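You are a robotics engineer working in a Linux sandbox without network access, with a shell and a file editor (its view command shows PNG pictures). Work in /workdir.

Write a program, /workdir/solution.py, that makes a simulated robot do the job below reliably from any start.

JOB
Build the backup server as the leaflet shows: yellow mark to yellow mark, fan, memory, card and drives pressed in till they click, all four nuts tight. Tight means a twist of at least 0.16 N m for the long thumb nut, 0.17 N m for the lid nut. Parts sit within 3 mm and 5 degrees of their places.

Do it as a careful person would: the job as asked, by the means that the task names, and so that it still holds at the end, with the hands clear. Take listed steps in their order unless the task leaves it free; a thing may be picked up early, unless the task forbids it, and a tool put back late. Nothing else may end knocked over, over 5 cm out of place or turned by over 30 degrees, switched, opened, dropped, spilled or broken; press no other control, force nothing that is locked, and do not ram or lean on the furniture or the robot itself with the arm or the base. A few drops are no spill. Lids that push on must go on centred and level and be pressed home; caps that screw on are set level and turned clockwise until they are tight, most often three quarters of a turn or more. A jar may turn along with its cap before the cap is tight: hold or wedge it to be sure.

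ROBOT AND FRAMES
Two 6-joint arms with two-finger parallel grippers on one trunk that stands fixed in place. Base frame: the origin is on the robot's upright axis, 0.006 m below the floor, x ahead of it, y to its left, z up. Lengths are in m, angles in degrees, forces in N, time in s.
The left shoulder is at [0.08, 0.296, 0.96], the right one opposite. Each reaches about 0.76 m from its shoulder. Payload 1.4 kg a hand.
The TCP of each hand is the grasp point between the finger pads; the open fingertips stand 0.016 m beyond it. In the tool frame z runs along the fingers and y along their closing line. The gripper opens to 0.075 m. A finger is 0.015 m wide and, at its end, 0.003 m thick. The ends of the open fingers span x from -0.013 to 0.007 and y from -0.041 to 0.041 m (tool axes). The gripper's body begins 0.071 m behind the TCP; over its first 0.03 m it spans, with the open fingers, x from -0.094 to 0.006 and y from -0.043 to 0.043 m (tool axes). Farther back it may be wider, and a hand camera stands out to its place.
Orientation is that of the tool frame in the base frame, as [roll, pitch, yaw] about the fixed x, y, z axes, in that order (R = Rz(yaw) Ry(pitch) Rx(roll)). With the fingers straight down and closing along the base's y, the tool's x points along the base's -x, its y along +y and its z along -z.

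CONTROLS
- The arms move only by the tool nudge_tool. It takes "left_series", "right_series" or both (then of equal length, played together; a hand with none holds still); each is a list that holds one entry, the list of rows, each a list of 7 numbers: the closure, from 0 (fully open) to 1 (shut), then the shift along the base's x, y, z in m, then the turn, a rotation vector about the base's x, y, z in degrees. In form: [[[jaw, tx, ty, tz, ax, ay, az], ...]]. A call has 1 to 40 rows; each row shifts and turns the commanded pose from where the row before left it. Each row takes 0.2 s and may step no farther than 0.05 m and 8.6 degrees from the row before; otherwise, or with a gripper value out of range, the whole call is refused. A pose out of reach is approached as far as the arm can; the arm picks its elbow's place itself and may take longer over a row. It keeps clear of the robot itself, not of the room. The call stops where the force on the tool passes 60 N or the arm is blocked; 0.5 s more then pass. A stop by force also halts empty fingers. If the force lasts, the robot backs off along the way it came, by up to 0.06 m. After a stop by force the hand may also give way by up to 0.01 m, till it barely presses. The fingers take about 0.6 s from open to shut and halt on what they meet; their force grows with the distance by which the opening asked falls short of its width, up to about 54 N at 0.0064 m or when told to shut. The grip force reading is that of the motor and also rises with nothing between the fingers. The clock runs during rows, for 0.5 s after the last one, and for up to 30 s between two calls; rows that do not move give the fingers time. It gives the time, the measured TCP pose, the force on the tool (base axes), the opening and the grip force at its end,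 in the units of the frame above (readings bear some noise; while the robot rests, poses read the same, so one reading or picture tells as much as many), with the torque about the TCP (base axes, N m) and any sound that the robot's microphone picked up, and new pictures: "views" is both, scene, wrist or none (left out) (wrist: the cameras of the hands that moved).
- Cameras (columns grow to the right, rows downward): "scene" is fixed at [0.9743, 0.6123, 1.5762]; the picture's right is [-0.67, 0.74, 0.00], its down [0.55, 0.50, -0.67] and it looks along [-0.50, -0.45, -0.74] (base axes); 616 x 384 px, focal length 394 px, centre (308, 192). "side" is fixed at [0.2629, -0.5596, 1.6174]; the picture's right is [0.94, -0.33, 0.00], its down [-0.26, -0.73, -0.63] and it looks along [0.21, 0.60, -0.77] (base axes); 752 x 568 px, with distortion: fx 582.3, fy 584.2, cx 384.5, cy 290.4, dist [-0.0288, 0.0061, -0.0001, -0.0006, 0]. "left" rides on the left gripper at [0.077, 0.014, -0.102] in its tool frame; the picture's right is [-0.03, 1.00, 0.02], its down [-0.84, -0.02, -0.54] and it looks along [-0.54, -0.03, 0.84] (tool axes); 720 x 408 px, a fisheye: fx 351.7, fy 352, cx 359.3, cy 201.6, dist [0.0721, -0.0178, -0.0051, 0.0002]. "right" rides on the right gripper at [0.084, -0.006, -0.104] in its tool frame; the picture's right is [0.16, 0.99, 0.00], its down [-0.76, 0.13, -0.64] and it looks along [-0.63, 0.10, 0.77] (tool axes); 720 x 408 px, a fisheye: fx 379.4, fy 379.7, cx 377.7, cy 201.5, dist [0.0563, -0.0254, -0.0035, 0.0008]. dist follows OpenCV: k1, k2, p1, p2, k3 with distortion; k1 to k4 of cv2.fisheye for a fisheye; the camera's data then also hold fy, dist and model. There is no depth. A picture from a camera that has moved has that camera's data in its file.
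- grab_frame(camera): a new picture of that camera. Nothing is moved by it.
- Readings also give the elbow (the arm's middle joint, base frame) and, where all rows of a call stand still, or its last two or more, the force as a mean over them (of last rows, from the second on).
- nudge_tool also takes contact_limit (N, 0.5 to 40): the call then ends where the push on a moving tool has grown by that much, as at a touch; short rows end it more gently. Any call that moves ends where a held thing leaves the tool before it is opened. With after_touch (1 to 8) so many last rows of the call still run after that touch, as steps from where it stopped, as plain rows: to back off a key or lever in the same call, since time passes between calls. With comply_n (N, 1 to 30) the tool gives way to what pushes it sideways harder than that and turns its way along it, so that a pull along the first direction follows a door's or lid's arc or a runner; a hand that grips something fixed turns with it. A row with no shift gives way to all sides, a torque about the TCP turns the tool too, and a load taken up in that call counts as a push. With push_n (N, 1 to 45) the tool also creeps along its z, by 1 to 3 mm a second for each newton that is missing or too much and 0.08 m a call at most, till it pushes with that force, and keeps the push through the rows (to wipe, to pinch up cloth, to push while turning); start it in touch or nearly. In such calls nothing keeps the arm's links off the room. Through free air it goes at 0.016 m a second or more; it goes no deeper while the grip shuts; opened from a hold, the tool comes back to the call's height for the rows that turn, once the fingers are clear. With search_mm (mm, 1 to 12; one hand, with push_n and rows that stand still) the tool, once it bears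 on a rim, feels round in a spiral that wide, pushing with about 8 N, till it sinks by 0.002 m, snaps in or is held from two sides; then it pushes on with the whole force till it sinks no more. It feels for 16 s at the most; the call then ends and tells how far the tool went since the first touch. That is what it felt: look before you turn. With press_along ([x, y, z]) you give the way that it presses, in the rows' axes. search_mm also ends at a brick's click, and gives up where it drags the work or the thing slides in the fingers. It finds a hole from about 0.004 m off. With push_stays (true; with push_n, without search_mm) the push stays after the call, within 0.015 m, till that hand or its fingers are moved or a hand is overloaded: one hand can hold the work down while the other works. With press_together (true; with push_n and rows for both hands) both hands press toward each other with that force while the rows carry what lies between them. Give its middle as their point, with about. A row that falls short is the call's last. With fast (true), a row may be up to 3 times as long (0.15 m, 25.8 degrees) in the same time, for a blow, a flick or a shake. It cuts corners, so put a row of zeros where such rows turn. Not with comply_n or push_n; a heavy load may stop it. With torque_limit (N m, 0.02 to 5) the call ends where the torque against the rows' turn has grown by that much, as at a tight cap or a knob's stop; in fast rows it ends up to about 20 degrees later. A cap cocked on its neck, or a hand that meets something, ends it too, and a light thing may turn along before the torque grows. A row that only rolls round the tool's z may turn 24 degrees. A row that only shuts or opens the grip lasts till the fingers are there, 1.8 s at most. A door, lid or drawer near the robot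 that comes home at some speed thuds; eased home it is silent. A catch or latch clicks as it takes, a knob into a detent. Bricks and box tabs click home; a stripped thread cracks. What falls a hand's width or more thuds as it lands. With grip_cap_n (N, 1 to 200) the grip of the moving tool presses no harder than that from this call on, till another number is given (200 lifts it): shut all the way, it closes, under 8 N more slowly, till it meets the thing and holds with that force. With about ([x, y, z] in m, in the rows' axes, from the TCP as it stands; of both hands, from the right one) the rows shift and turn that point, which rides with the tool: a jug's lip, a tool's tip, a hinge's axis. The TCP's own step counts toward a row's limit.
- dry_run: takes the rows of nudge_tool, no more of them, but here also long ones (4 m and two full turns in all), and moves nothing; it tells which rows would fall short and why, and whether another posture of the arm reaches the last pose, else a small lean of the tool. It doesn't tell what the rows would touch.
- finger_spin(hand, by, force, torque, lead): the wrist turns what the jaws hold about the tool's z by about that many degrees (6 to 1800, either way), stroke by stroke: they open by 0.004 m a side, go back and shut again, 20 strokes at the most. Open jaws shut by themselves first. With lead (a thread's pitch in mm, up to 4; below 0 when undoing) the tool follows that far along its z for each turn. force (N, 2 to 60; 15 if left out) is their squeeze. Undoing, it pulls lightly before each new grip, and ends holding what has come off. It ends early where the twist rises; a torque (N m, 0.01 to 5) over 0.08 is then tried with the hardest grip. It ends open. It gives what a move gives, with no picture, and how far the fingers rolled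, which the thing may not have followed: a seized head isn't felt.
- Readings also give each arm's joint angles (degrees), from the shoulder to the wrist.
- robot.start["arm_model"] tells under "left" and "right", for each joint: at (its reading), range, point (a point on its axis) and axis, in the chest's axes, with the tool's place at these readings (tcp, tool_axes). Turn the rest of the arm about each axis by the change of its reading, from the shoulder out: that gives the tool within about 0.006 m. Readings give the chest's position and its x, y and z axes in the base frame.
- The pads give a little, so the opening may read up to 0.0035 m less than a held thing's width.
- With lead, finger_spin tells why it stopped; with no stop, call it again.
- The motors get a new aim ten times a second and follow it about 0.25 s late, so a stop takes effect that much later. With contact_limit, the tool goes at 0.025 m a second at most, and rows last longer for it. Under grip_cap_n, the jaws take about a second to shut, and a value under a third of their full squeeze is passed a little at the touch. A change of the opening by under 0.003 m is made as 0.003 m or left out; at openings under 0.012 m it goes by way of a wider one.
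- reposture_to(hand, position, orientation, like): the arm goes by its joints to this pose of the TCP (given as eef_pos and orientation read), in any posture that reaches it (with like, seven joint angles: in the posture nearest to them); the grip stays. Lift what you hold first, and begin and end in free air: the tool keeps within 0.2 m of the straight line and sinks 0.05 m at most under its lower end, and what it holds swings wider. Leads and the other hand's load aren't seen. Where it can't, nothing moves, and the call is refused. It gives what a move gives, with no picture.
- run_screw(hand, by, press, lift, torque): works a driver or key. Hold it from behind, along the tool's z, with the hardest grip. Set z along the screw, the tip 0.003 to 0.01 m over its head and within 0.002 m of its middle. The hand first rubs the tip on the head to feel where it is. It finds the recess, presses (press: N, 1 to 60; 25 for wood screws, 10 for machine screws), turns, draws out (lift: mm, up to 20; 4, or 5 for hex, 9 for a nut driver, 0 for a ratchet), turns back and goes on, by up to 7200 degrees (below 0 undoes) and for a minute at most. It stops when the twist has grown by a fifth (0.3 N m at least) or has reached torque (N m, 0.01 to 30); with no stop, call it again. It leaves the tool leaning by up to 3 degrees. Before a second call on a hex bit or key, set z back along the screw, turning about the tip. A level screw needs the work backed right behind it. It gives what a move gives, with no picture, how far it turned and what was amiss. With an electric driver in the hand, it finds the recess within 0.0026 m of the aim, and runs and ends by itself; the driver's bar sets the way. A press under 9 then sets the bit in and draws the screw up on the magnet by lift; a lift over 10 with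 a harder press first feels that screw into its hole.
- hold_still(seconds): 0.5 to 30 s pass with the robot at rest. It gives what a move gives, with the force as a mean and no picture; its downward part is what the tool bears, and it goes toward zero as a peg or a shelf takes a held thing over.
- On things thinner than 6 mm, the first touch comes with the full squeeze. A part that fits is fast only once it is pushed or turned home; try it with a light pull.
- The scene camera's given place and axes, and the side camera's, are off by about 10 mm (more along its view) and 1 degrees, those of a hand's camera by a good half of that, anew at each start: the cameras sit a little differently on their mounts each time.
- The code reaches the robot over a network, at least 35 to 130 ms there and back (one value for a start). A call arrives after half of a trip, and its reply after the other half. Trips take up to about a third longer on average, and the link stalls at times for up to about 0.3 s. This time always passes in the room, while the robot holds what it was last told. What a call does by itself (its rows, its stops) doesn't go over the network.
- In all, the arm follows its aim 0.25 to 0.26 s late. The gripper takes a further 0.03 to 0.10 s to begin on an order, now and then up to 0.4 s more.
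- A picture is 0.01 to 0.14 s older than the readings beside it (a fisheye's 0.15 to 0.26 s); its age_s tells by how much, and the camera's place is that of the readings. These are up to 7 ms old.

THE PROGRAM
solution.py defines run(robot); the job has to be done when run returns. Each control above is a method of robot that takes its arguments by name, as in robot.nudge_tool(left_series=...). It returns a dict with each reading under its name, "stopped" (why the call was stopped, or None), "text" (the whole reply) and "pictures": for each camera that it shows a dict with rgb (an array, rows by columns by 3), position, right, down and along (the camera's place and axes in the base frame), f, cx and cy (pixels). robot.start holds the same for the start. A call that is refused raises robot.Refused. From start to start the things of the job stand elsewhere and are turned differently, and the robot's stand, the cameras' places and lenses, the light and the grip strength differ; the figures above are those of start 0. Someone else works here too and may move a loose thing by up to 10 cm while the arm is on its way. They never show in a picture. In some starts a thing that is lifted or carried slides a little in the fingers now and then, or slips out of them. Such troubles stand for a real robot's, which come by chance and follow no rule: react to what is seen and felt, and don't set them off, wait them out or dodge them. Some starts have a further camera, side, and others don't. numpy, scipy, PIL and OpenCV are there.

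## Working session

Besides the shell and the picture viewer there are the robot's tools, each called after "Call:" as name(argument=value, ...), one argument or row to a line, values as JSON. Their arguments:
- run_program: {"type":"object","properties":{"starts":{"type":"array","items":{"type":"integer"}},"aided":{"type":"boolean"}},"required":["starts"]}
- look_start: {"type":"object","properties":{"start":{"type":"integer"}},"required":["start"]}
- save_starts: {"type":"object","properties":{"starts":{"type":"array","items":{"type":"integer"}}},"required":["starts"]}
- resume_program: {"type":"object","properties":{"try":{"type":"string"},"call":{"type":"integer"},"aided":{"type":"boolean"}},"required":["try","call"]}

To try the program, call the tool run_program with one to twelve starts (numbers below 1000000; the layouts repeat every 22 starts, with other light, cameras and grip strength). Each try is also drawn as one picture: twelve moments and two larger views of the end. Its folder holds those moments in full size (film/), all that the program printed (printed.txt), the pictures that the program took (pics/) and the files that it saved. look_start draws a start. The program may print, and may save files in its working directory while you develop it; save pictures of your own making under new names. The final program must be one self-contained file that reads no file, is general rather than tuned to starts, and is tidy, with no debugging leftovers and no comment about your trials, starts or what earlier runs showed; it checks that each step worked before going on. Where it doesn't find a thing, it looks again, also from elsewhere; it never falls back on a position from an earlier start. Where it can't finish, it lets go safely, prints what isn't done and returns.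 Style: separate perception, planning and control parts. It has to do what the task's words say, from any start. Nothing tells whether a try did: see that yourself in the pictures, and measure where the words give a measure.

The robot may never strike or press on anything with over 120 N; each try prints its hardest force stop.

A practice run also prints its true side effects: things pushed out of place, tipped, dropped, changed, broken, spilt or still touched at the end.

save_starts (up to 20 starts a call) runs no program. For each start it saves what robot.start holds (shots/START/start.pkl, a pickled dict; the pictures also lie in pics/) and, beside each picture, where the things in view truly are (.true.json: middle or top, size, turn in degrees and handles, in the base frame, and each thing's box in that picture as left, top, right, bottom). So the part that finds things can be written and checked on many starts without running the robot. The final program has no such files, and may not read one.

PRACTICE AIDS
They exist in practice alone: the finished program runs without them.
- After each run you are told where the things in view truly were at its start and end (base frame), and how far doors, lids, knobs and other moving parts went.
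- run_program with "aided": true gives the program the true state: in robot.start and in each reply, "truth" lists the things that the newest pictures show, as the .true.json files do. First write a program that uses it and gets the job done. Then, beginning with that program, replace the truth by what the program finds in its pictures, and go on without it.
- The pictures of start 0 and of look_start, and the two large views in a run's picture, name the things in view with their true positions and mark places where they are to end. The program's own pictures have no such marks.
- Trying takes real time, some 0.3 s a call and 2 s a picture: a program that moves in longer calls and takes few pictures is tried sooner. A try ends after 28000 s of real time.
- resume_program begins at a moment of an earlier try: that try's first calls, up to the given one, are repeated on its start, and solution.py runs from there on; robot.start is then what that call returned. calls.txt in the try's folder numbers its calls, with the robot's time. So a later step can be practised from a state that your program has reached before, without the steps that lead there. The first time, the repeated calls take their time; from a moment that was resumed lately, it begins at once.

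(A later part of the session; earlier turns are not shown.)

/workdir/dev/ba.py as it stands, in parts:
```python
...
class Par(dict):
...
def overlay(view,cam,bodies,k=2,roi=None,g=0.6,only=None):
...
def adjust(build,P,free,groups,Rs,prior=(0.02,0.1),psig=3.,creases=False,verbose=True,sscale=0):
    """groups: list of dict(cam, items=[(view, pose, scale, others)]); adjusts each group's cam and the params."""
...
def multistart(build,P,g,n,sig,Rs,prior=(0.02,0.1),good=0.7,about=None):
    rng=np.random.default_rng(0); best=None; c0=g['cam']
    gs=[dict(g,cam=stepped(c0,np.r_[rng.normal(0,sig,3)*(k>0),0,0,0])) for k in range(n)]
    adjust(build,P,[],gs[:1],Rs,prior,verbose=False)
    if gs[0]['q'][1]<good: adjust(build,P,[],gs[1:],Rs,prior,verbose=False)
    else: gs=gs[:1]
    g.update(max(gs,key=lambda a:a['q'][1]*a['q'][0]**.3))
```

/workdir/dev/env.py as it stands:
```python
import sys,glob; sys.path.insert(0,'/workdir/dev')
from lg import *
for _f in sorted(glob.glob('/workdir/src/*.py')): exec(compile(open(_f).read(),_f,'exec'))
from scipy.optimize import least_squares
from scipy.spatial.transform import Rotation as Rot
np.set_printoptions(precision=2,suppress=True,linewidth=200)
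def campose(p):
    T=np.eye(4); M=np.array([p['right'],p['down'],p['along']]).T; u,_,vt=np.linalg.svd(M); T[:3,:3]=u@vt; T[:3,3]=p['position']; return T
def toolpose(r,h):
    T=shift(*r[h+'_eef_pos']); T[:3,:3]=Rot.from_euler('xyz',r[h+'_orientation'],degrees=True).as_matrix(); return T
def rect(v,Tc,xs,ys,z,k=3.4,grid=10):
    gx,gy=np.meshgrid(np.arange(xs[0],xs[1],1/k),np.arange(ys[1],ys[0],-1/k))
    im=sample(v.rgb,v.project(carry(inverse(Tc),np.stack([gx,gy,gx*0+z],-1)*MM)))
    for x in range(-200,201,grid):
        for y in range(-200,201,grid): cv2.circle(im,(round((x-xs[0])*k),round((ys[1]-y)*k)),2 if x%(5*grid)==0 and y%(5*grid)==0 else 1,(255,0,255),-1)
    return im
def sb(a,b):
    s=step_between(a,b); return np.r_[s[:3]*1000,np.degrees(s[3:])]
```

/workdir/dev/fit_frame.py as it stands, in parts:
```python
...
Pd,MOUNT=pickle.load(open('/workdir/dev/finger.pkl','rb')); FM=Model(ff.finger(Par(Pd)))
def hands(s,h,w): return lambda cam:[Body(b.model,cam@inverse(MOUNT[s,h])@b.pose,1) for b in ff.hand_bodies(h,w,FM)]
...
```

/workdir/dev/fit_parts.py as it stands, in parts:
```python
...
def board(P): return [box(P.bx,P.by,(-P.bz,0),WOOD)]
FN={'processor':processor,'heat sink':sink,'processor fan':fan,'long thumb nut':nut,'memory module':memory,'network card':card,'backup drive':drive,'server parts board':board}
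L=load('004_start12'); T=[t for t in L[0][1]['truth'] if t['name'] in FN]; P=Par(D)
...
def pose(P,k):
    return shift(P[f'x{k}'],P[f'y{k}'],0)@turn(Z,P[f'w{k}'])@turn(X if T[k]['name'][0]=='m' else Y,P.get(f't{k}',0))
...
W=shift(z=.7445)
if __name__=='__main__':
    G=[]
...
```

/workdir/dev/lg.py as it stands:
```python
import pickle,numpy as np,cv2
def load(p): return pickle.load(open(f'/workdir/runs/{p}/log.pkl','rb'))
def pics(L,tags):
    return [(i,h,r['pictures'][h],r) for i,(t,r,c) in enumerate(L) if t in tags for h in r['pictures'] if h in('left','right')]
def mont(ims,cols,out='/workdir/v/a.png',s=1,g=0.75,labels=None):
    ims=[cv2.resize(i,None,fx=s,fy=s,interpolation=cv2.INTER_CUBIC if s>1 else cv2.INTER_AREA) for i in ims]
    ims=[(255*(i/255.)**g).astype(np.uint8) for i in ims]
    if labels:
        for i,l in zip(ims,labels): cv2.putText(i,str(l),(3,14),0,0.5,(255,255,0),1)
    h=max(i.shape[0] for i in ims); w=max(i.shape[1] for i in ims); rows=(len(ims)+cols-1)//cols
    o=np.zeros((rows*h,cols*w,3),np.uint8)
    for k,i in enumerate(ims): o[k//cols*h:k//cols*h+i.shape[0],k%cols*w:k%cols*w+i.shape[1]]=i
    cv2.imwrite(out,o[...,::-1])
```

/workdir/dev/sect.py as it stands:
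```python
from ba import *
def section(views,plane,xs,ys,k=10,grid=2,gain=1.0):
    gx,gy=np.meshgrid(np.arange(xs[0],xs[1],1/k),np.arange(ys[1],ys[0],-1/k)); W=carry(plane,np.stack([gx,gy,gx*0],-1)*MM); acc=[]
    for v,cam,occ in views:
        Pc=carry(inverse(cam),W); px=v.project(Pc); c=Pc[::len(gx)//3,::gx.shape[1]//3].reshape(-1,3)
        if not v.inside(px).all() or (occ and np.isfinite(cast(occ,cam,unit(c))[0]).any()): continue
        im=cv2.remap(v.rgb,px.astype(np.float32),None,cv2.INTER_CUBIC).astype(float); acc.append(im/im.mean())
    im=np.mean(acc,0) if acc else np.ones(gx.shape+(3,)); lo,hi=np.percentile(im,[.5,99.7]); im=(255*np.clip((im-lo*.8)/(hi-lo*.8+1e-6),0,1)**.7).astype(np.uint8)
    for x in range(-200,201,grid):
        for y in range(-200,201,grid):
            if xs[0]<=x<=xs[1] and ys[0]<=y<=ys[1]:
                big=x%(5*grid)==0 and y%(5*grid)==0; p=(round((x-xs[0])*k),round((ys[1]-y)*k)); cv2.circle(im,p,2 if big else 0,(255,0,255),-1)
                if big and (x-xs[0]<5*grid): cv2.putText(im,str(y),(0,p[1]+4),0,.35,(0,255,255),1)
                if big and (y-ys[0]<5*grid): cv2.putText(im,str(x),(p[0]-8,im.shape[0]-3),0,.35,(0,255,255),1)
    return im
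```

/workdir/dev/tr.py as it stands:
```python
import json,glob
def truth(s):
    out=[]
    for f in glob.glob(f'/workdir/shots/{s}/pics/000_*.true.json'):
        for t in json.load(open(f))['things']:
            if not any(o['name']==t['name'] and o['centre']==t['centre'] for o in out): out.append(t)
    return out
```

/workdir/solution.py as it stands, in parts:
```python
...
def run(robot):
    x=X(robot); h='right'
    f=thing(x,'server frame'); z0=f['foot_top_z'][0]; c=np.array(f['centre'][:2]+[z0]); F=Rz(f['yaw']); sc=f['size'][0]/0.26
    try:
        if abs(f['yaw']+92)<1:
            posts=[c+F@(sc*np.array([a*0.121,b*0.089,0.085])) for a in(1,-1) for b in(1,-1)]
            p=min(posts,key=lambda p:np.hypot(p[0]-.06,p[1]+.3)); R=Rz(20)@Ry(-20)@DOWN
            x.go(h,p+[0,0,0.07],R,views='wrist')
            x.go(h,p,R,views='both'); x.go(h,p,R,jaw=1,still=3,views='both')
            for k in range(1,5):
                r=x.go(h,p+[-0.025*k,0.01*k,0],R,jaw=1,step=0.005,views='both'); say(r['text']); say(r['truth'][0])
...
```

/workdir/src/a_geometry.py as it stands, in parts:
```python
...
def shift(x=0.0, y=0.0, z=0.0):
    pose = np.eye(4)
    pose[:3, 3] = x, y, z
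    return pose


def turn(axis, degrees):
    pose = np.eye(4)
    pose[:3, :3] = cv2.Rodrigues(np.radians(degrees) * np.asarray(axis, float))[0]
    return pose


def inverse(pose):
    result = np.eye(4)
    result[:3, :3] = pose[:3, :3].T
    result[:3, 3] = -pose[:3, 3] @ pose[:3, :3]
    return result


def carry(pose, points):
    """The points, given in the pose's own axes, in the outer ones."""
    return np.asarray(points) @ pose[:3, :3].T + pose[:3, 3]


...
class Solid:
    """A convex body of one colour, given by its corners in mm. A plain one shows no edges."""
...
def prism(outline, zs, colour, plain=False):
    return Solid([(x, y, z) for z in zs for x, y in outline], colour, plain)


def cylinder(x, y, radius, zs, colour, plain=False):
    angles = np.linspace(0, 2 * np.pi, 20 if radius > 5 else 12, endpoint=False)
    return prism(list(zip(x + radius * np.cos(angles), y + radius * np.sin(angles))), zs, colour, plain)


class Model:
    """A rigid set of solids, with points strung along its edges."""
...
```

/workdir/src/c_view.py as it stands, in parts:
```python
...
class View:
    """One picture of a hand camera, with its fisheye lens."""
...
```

View /workdir/v/a.png

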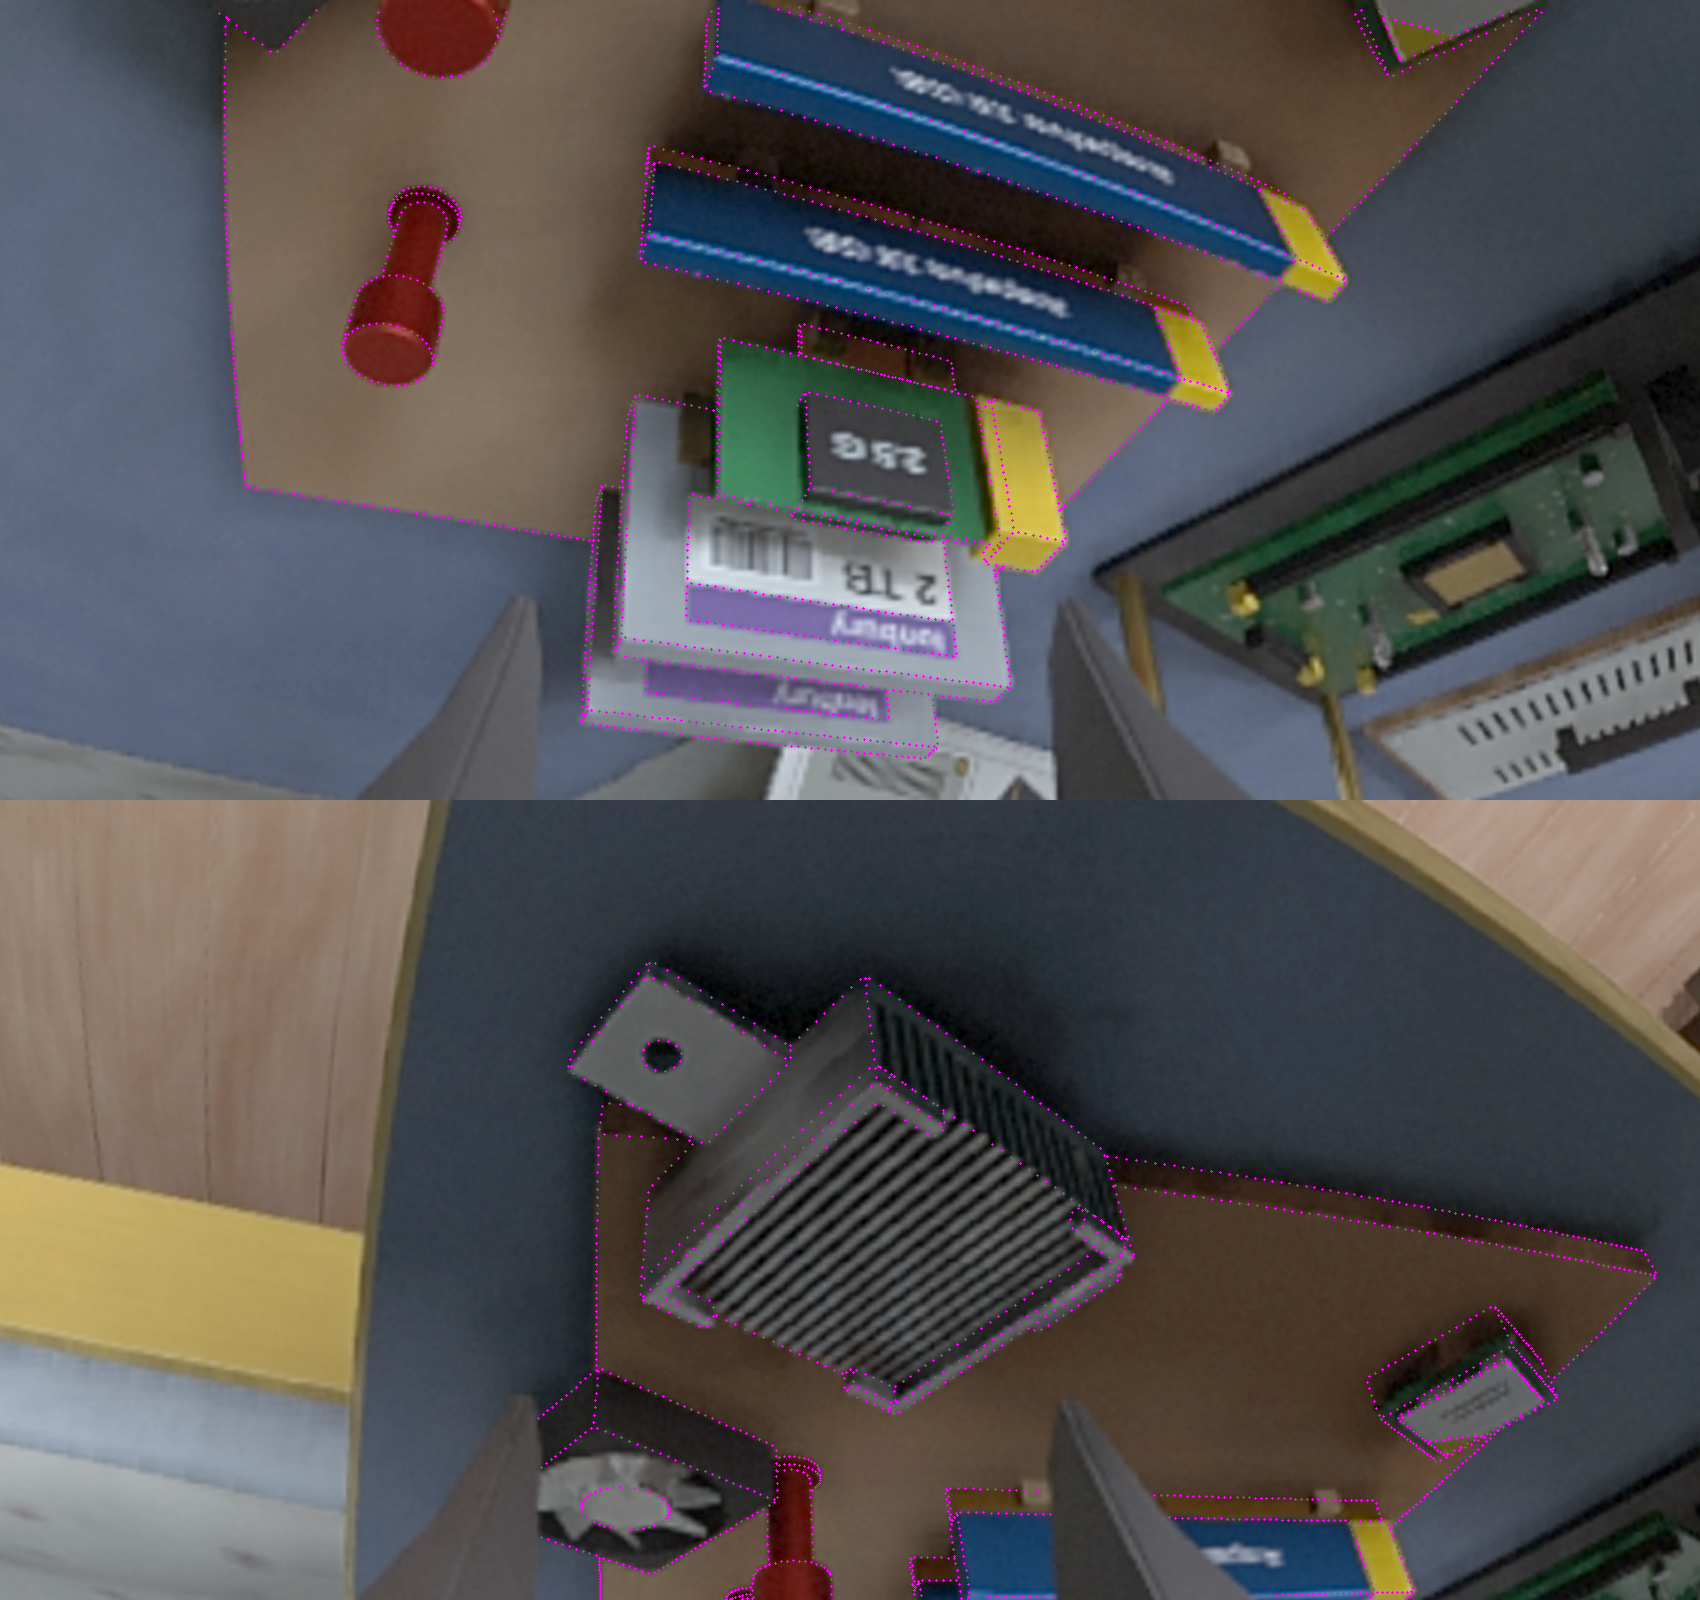

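```bash
cd /workdir/dev; cat > fit_parts2.py <<'E'
from fit_parts import *
Pd,C=pickle.load(open('parts.pkl','rb')); P.update(Pd)
N=dict(pt=1.5,pz=4.5,ps=18.75,pc=15,ptl=12,mpx=45,mpl=4,mp0=1.2,mp1=5,mpz=6,cpy=12,cpl=4,cp0=1.3,cp1=5,cpz=8,dpy=35,dpl=4,dp0=5.3,dp1=9,dpz=20,ped=11,pcz=4.2)
P.update(N)
def pegs(P,n):
    if n=='memory module': return [box((a*P.mpx-P.mpl,a*P.mpx+P.mpl),(b*P.mp0,b*P.mp1),(0,P.mpz),BRASS) for a in(1,-1) for b in(1,-1)]
    if n=='network card': return [box((b*P.cp0,b*P.cp1),(a*P.cpy-P.cpl,a*P.cpy+P.cpl),(0,P.cpz),BRASS) for a in(1,-1) for b in(1,-1)]
    if n=='backup drive': return [box((b*P.dp0,b*P.dp1),(a*P.dpy-P.dpl,a*P.dpy+P.dpl),(0,P.dpz),BRASS) for a in(1,-1) for b in(1,-1)]
    if n=='processor': return [box(P.ped,P.ped,(0,8),WOOD)]
    return []
FN['processor']=lambda P:[box(P.ps,P.ps,(0,P.pt),GREEN),box(P.pc,P.pc,(P.pt,P.pz-.1),GREEN),box(P.pc,P.pc,(P.pz-.1,P.pz),WHITE),prism([(-P.pc,-P.pc),(-P.pc+P.ptl,-P.pc),(-P.pc,-P.pc+P.ptl)],(P.pz,P.pz+.1),YELLOW)]
def scene2(P): return [Solid(carry(shift(z=8*(k==0))@pose(P,k),s.corners/MM),getattr(s,'colour',0)) for k,t in enumerate(T) for s in FN[t['name']](P)]+[Solid(carry(shift(P[f'x{k}'],P[f'y{k}'])@turn(Z,P[f'w{k}']),s.corners/MM),getattr(s,'colour',0)) for k,t in enumerate(T) for s in pegs(P,t['name'])]
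G=[]
for s in(12,56):
    L=load(f'004_start{s}')
    for i,h,p,r in pics(L,['rack','processor','heat sink','processor fan']): G.append(dict(cam=C[s,i,h][0],items=[(View(p),W,SC,hands(s,h,.075))],name=(s,i,h)))
adjust(scene2,P,['pt','pz','ps','pc','ptl','x0','y0','w0','dpy','dpl','dp1','dpz'],G,[3,3,3])
B=pose(P,10)
for k in range(10): print(T[k]['name'],(inverse(B)@pose(P,k))[:2,3])
m=Model(scene2(P)); ims=[]
for g in G:
    if g['name'][:2] in[(12,71),(12,72)]:
        v=g['items'][0][0]; ims.append(overlay(v,g['cam'],[Body(m,W,SC)]+hands(12,'right',.075)(g['cam']),k=3,only=1)[:900,0:1800])
mont(ims,1,g=1,s=.85)
E
cat > fit_lid.py <<'E'
from fit_frame import *
P=Par(lx=130,ly=98,lz=2,s0=90,sw=2,sy0=33,sy1=78,hx=45,hy=6,hz0=18,hz=30,px0=35,py=6,px1=45,ox=120,oy=88,orr=3,nx=-143,ny=-172,nw=-90,nt=85,nr=11,nb=7.5,nbz=5,nz=17,nh=3)
LP=shift(.482,.429,.745)@turn(Z,164)
c=carry(inverse(LP),[.307,.558,.747])*1000/SC; P.nx,P.ny,P.nh=c; P['nx'],P['ny'],P['nh']=c
def lid(P):
    S=[box(P.lx,P.ly,(0,P.lz),WHITE),box(P.hx,P.hy,(P.hz0,P.hz),BLACK)]
    for a in(1,-1):
        S+=[box((a*P.px0,a*P.px1),P.py,(P.lz,P.hz0),BLACK)]+[cylinder(a*P.ox,b*P.oy,P.orr,(P.lz,P.lz+.1),BLACK) for b in(1,-1)]
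        S+=[box((x-P.sw,x+P.sw),(a*P.sy0,a*P.sy1),(P.lz,P.lz+.1),BLACK) for x in np.linspace(-P.s0,P.s0,19)]
    return S
def bare(P): return [box(P.lx,P.ly,(0,P.lz),WHITE),box(P.hx,P.hy,(P.hz0,P.hz),BLACK)]
BOARD=Body(Model([box(104,162,(-8.5,0),WOOD)]),shift(.459,.436,.745)@turn(Z,-106),1)
G=[]
for s in(34,12):
    L=load(f'004_start{s}')
    for i,h,p,r in pics(L,['lid']):
        hh=hands(s,h,.075)
        G.append(dict(cam=toolpose(r,h)@MOUNT[s,h],items=[(View(p),LP,SC,lambda c,hh=hh:hh(c)+[BOARD])],name=(s,i,h)))
        multistart(bare,P,G[-1],8,.008,[30,20,12,6,4],good=.7)
from sect import section
V=[(g['items'][0][0],g['cam'],None) for g in G if g['q'][1]>.6]; print([g['q'] for g in G])
a=rect(V[3][0],inverse(LP)@V[3][1],(-140,140),(-105,105),2,k=4)
adjust(lid,P,'s0 sw sy0 sy1'.split(),G,[6,4,4],prior=(.0002,.001))
adjust(lid,P,'lz s0 sw sy0 sy1 hx hy hz0 hz px0 py px1 ox oy orr ly'.split(),G,[6,4,3,3])
g=G[2]; mont([a,overlay(g['items'][0][0],g['cam'],[Body(Model(lid(P)),LP,SC)],k=3,roi=(1400,700))],1,g=1)
E
rm -f ../v/a.png; python fit_parts2.py; cp ../v/a.png ../v/b.png; rm ../v/a.png; python fit_lid.py
```

```text
inliers 0.85 0.76 0.75 0.72 0.70 0.72 0.87 0.81 0.82 0.94 0.84 0.91 0.87 0.88 0.84 0.79 0.81 0.80 0.90 0.89 0.88 0.85 0.79 0.79 0.78 0.87 0.86 0.87 0.81 0.75 0.70 0.68 0.79 0.84 0.78 0.79 0.92 0.88 0.93 0.92 0.88 0.83 0.81 0.83 0.83 0.89 0.93 0.89 0.86 0.81 0.75 0.79 0.83 0.86
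pt=2.38, pz=4.29, ps=18.65, pc=15.06, ptl=12.29, x0=314.76, y0=-70.64, w0=160.50, dpy=34.99, dpl=3.83, dp1=9.79, dpz=19.95
processor [ -84.21 -106.33]
heat sink [  72.66 -147.89]
long thumb nut [ 73.53 -44.63]
long thumb nut [74.36 30.71]
processor fan [112.48 -49.44]
memory module [-35.16 -39.77]
memory module [-35.14   0.35]
network card [-36.15  40.51]
backup drive [-34.93  82.23]
backup drive [-34.96 124.35]
[(338, 0.89, 0.08), (320, 0.71, 0.44), (454, 0.9, 0.16), (379, 0.93, 0.07), (442, 0.88, 0.09), (393, 0.84, 0.1), (230, 0.77, 0.11), (382, 0.97, 0.11), (308, 0.92, 0.13), (311, 0.71, 0.46), (439, 0.88, 0.28), (380, 0.96, 0.09), (434, 0.86, 0.17), (374, 0.82, 0.17), (219, 0.71, 0.14), (371, 0.96, 0.13)]
inliers 0.96 0.87 0.98 0.98 0.98 0.97 0.92 0.99 0.93 0.58 0.97 0.98 0.97 0.96 0.96 0.98
s0=89.90, sw=1.75, sy0=33.15, sy1=76.71
inliers 1.00 0.99 1.00 0.97 0.99 0.99 1.00 0.98 1.00 0.98 0.99 0.99 0.99 0.99 1.00 0.97
lz=2.58, s0=89.84, sw=1.75, sy0=33.16, sy1=76.68, hx=45.24, hy=6.49, hz0=16.21, hz=28.36, px0=34.45, py=5.65, px1=45.54, ox=119.60, oy=87.85, orr=2.94, ly=97.88
```

View /workdir/v/a.png

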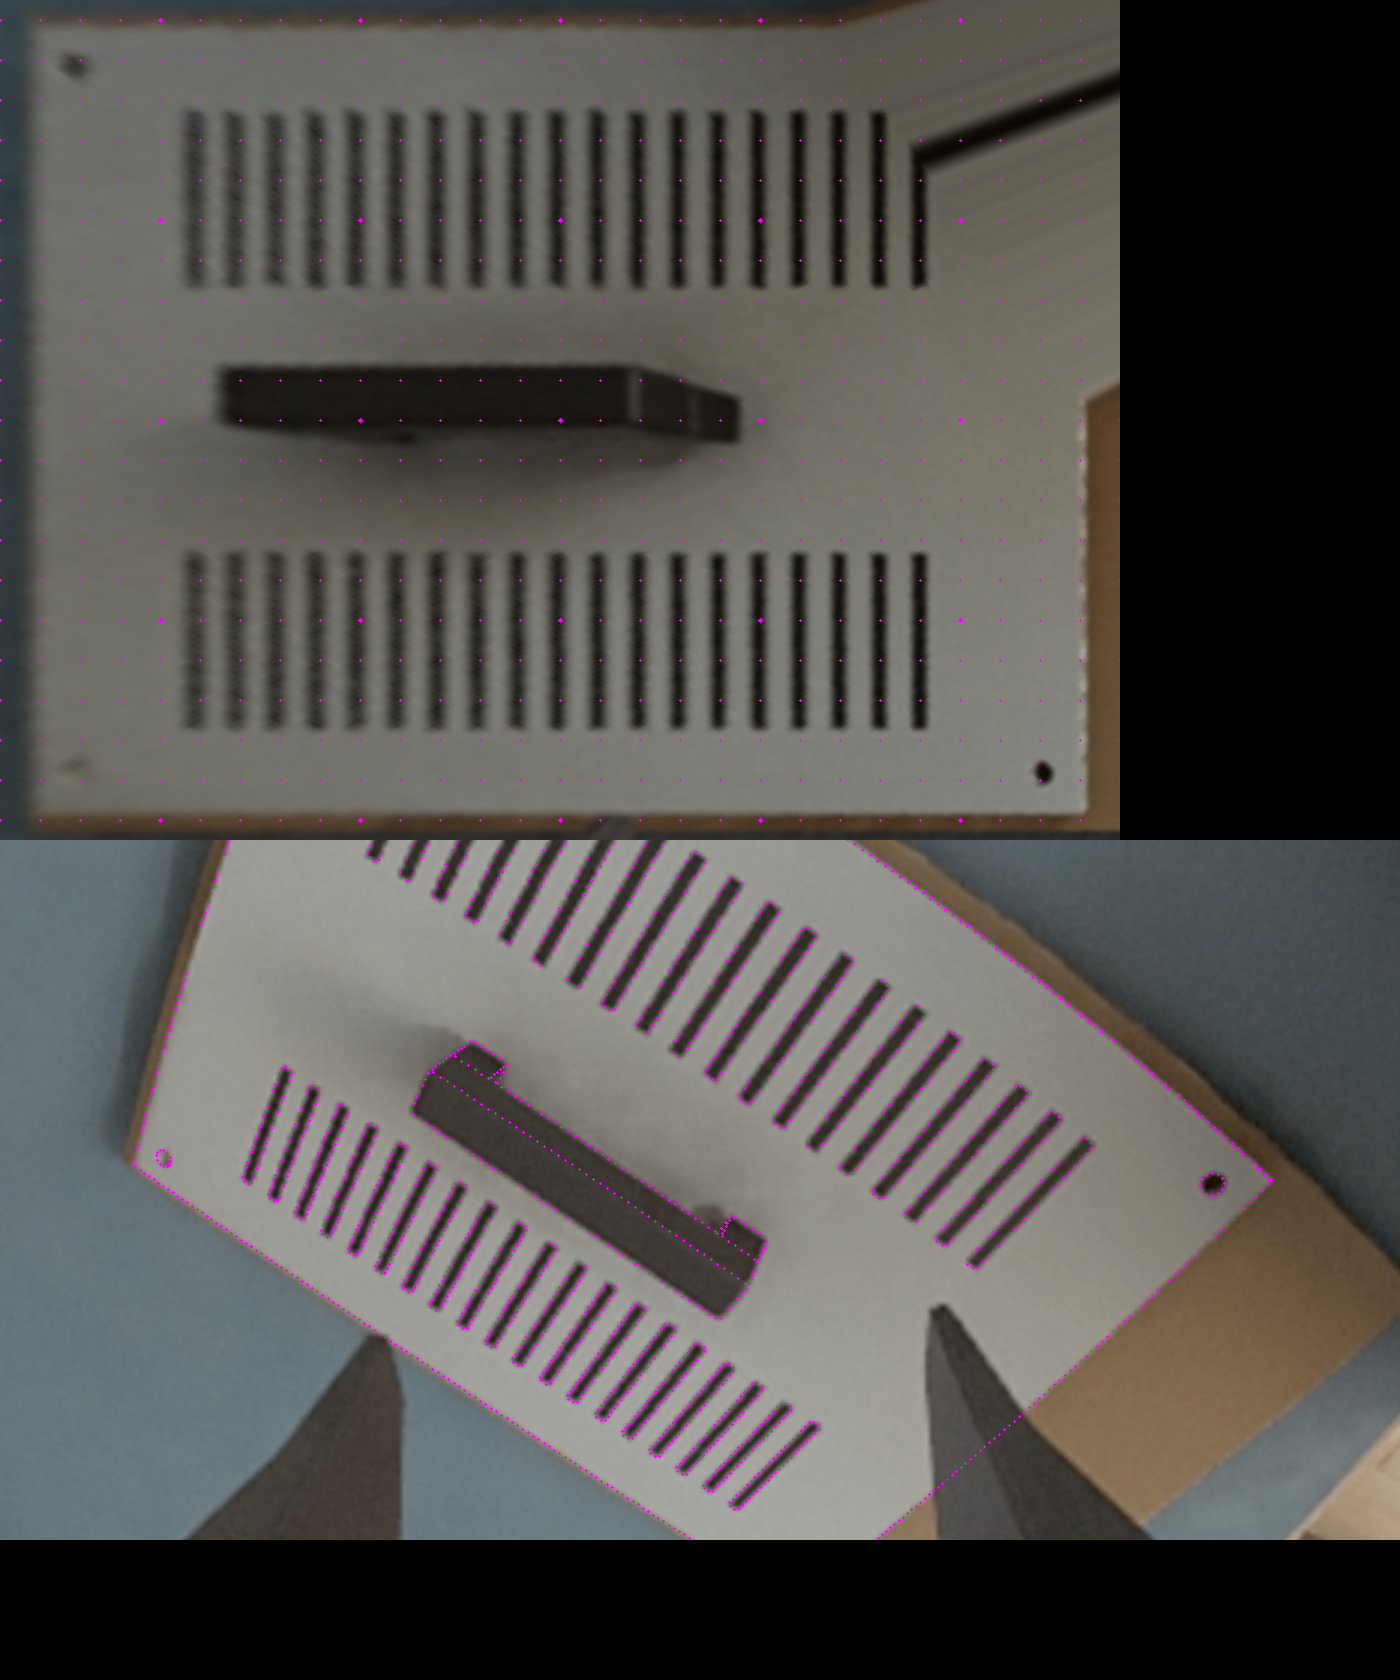

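View /workdir/v/b.png

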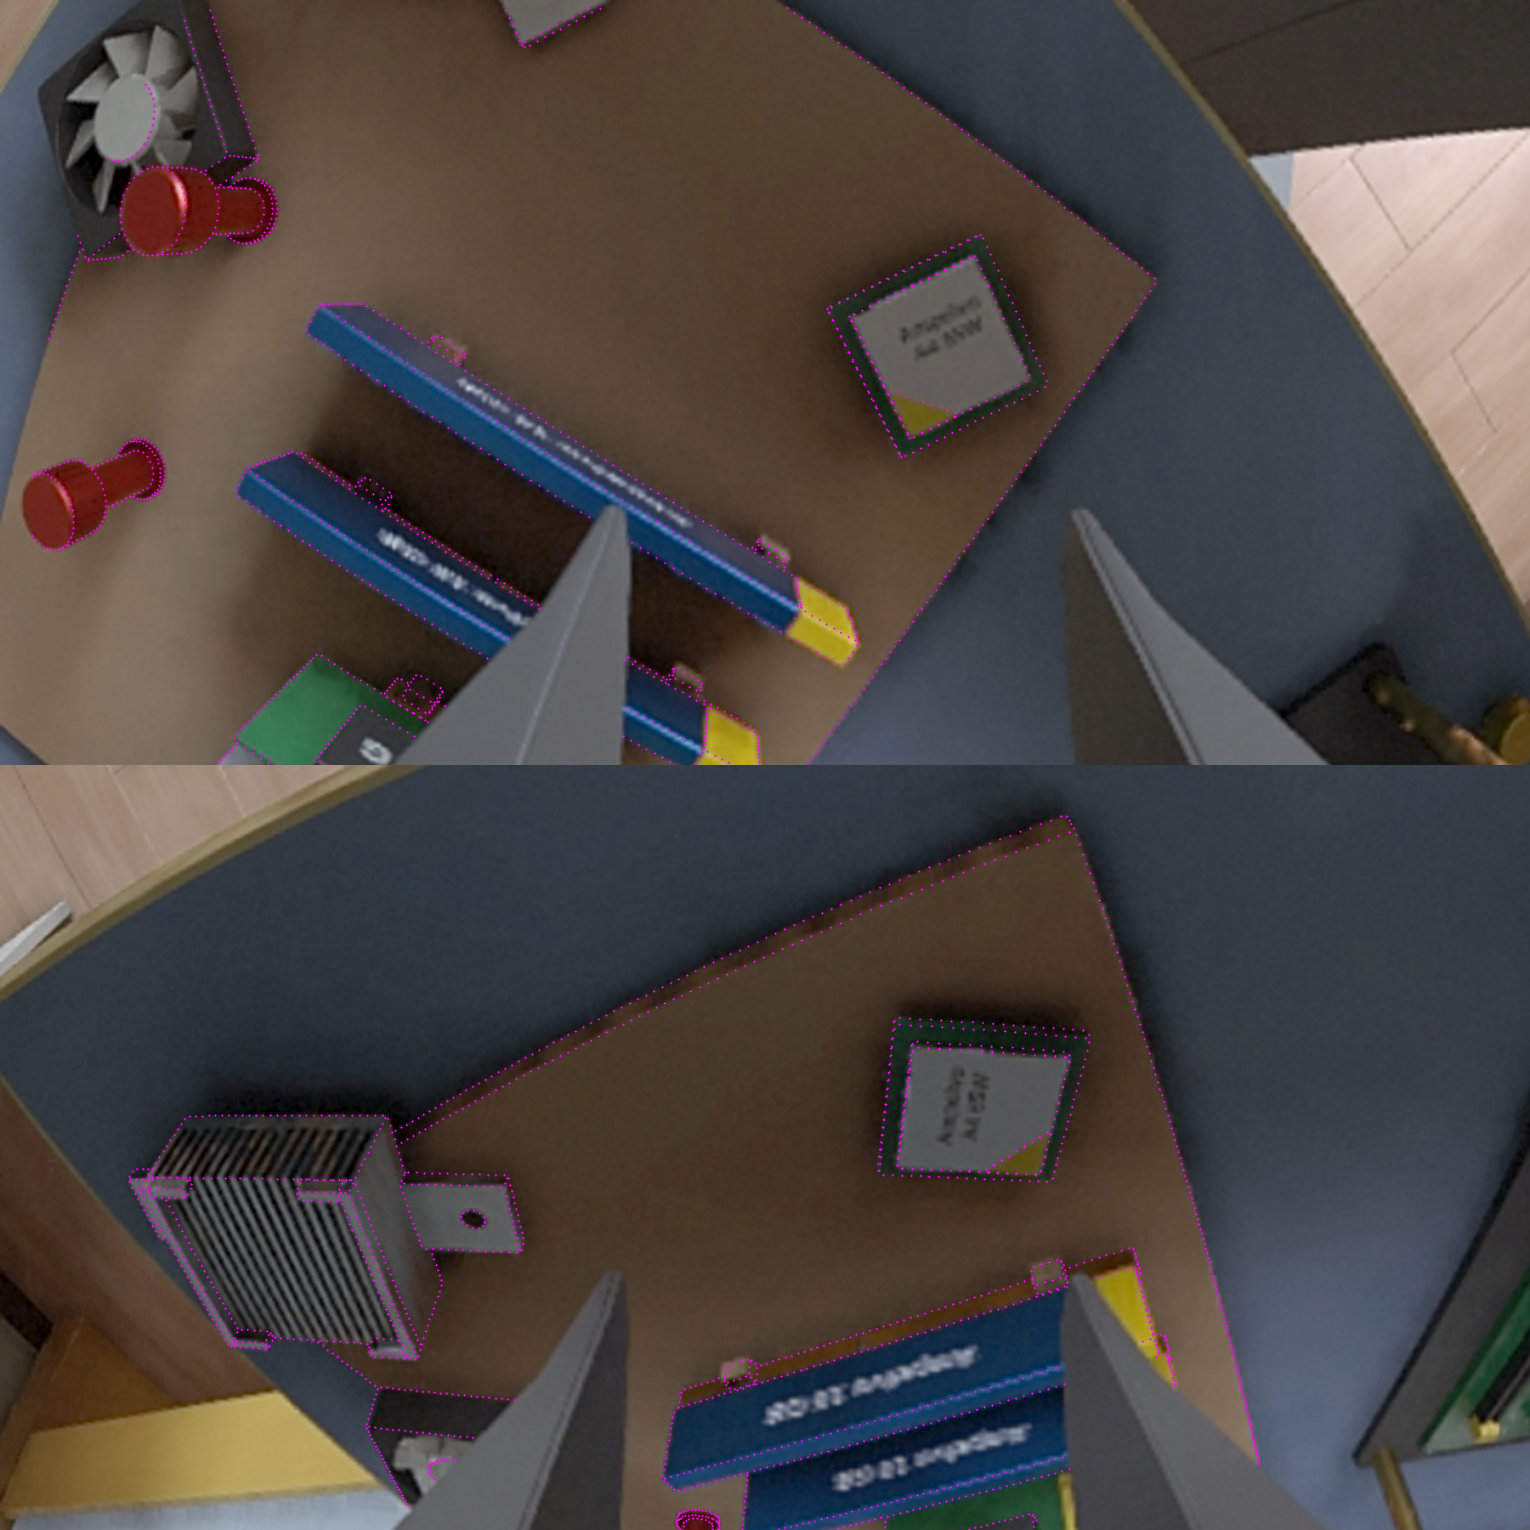

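```bash
cd /workdir
cat > dev/top.py <<'E'
from env import *
from tr import truth
COL={'server frame':(0,0,0),'processor':(0,160,0),'heat sink':(120,120,120),'long thumb nut':(255,0,0),'processor fan':(0,0,0),'memory module':(0,0,255),'network card':(0,200,0),'backup drive':(150,0,200),'server lid':(160,160,160),'lid nut':(200,150,0),'lid board':(200,140,80),'server parts board':(200,140,80),'server leaflet':(0,180,180)}
def draw(T,k=330):
    im=np.full((int(.95*k),int(1.3*k),3),255,np.uint8); px=lambda p:(int((.72-p[1])*k),int((1.0-p[0])*k))
    for y in(.3,-.3):
        for r in(.487,.555,.64): cv2.circle(im,px((.06,y)),int(r*k),(225,225,225),1)
    for t in T:
        if t['name'] not in COL: continue
        Q=shift(*t['centre'])@turn(Z,t['yaw']); a,b=np.array(t['size'][:2])/2
        cv2.polylines(im,[np.array([px(p) for p in carry(Q,[[a,b,0],[-a,b,0],[-a,-b,0],[a,-b,0]])])],True,COL[t['name']],2 if t['tilt']>45 else 1)
        if t['name']=='server frame': cv2.line(im,px(carry(Q,[a*.78,.05,0])),px(carry(Q,[a*.78,-.05,0])),(150,0,200),2)
    return im
if __name__=='__main__':
    ims=[draw(truth(s)) for s in range(22)]
    for s,im in enumerate(ims): cv2.putText(im,str(s),(5,25),0,.8,(0,0,0),2); im[0]=0; im[:,0]=0
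    mont(ims,4,g=1)
E
cd dev; rm -f ../v/a.png; python top.py
```

```text
(no output)
```

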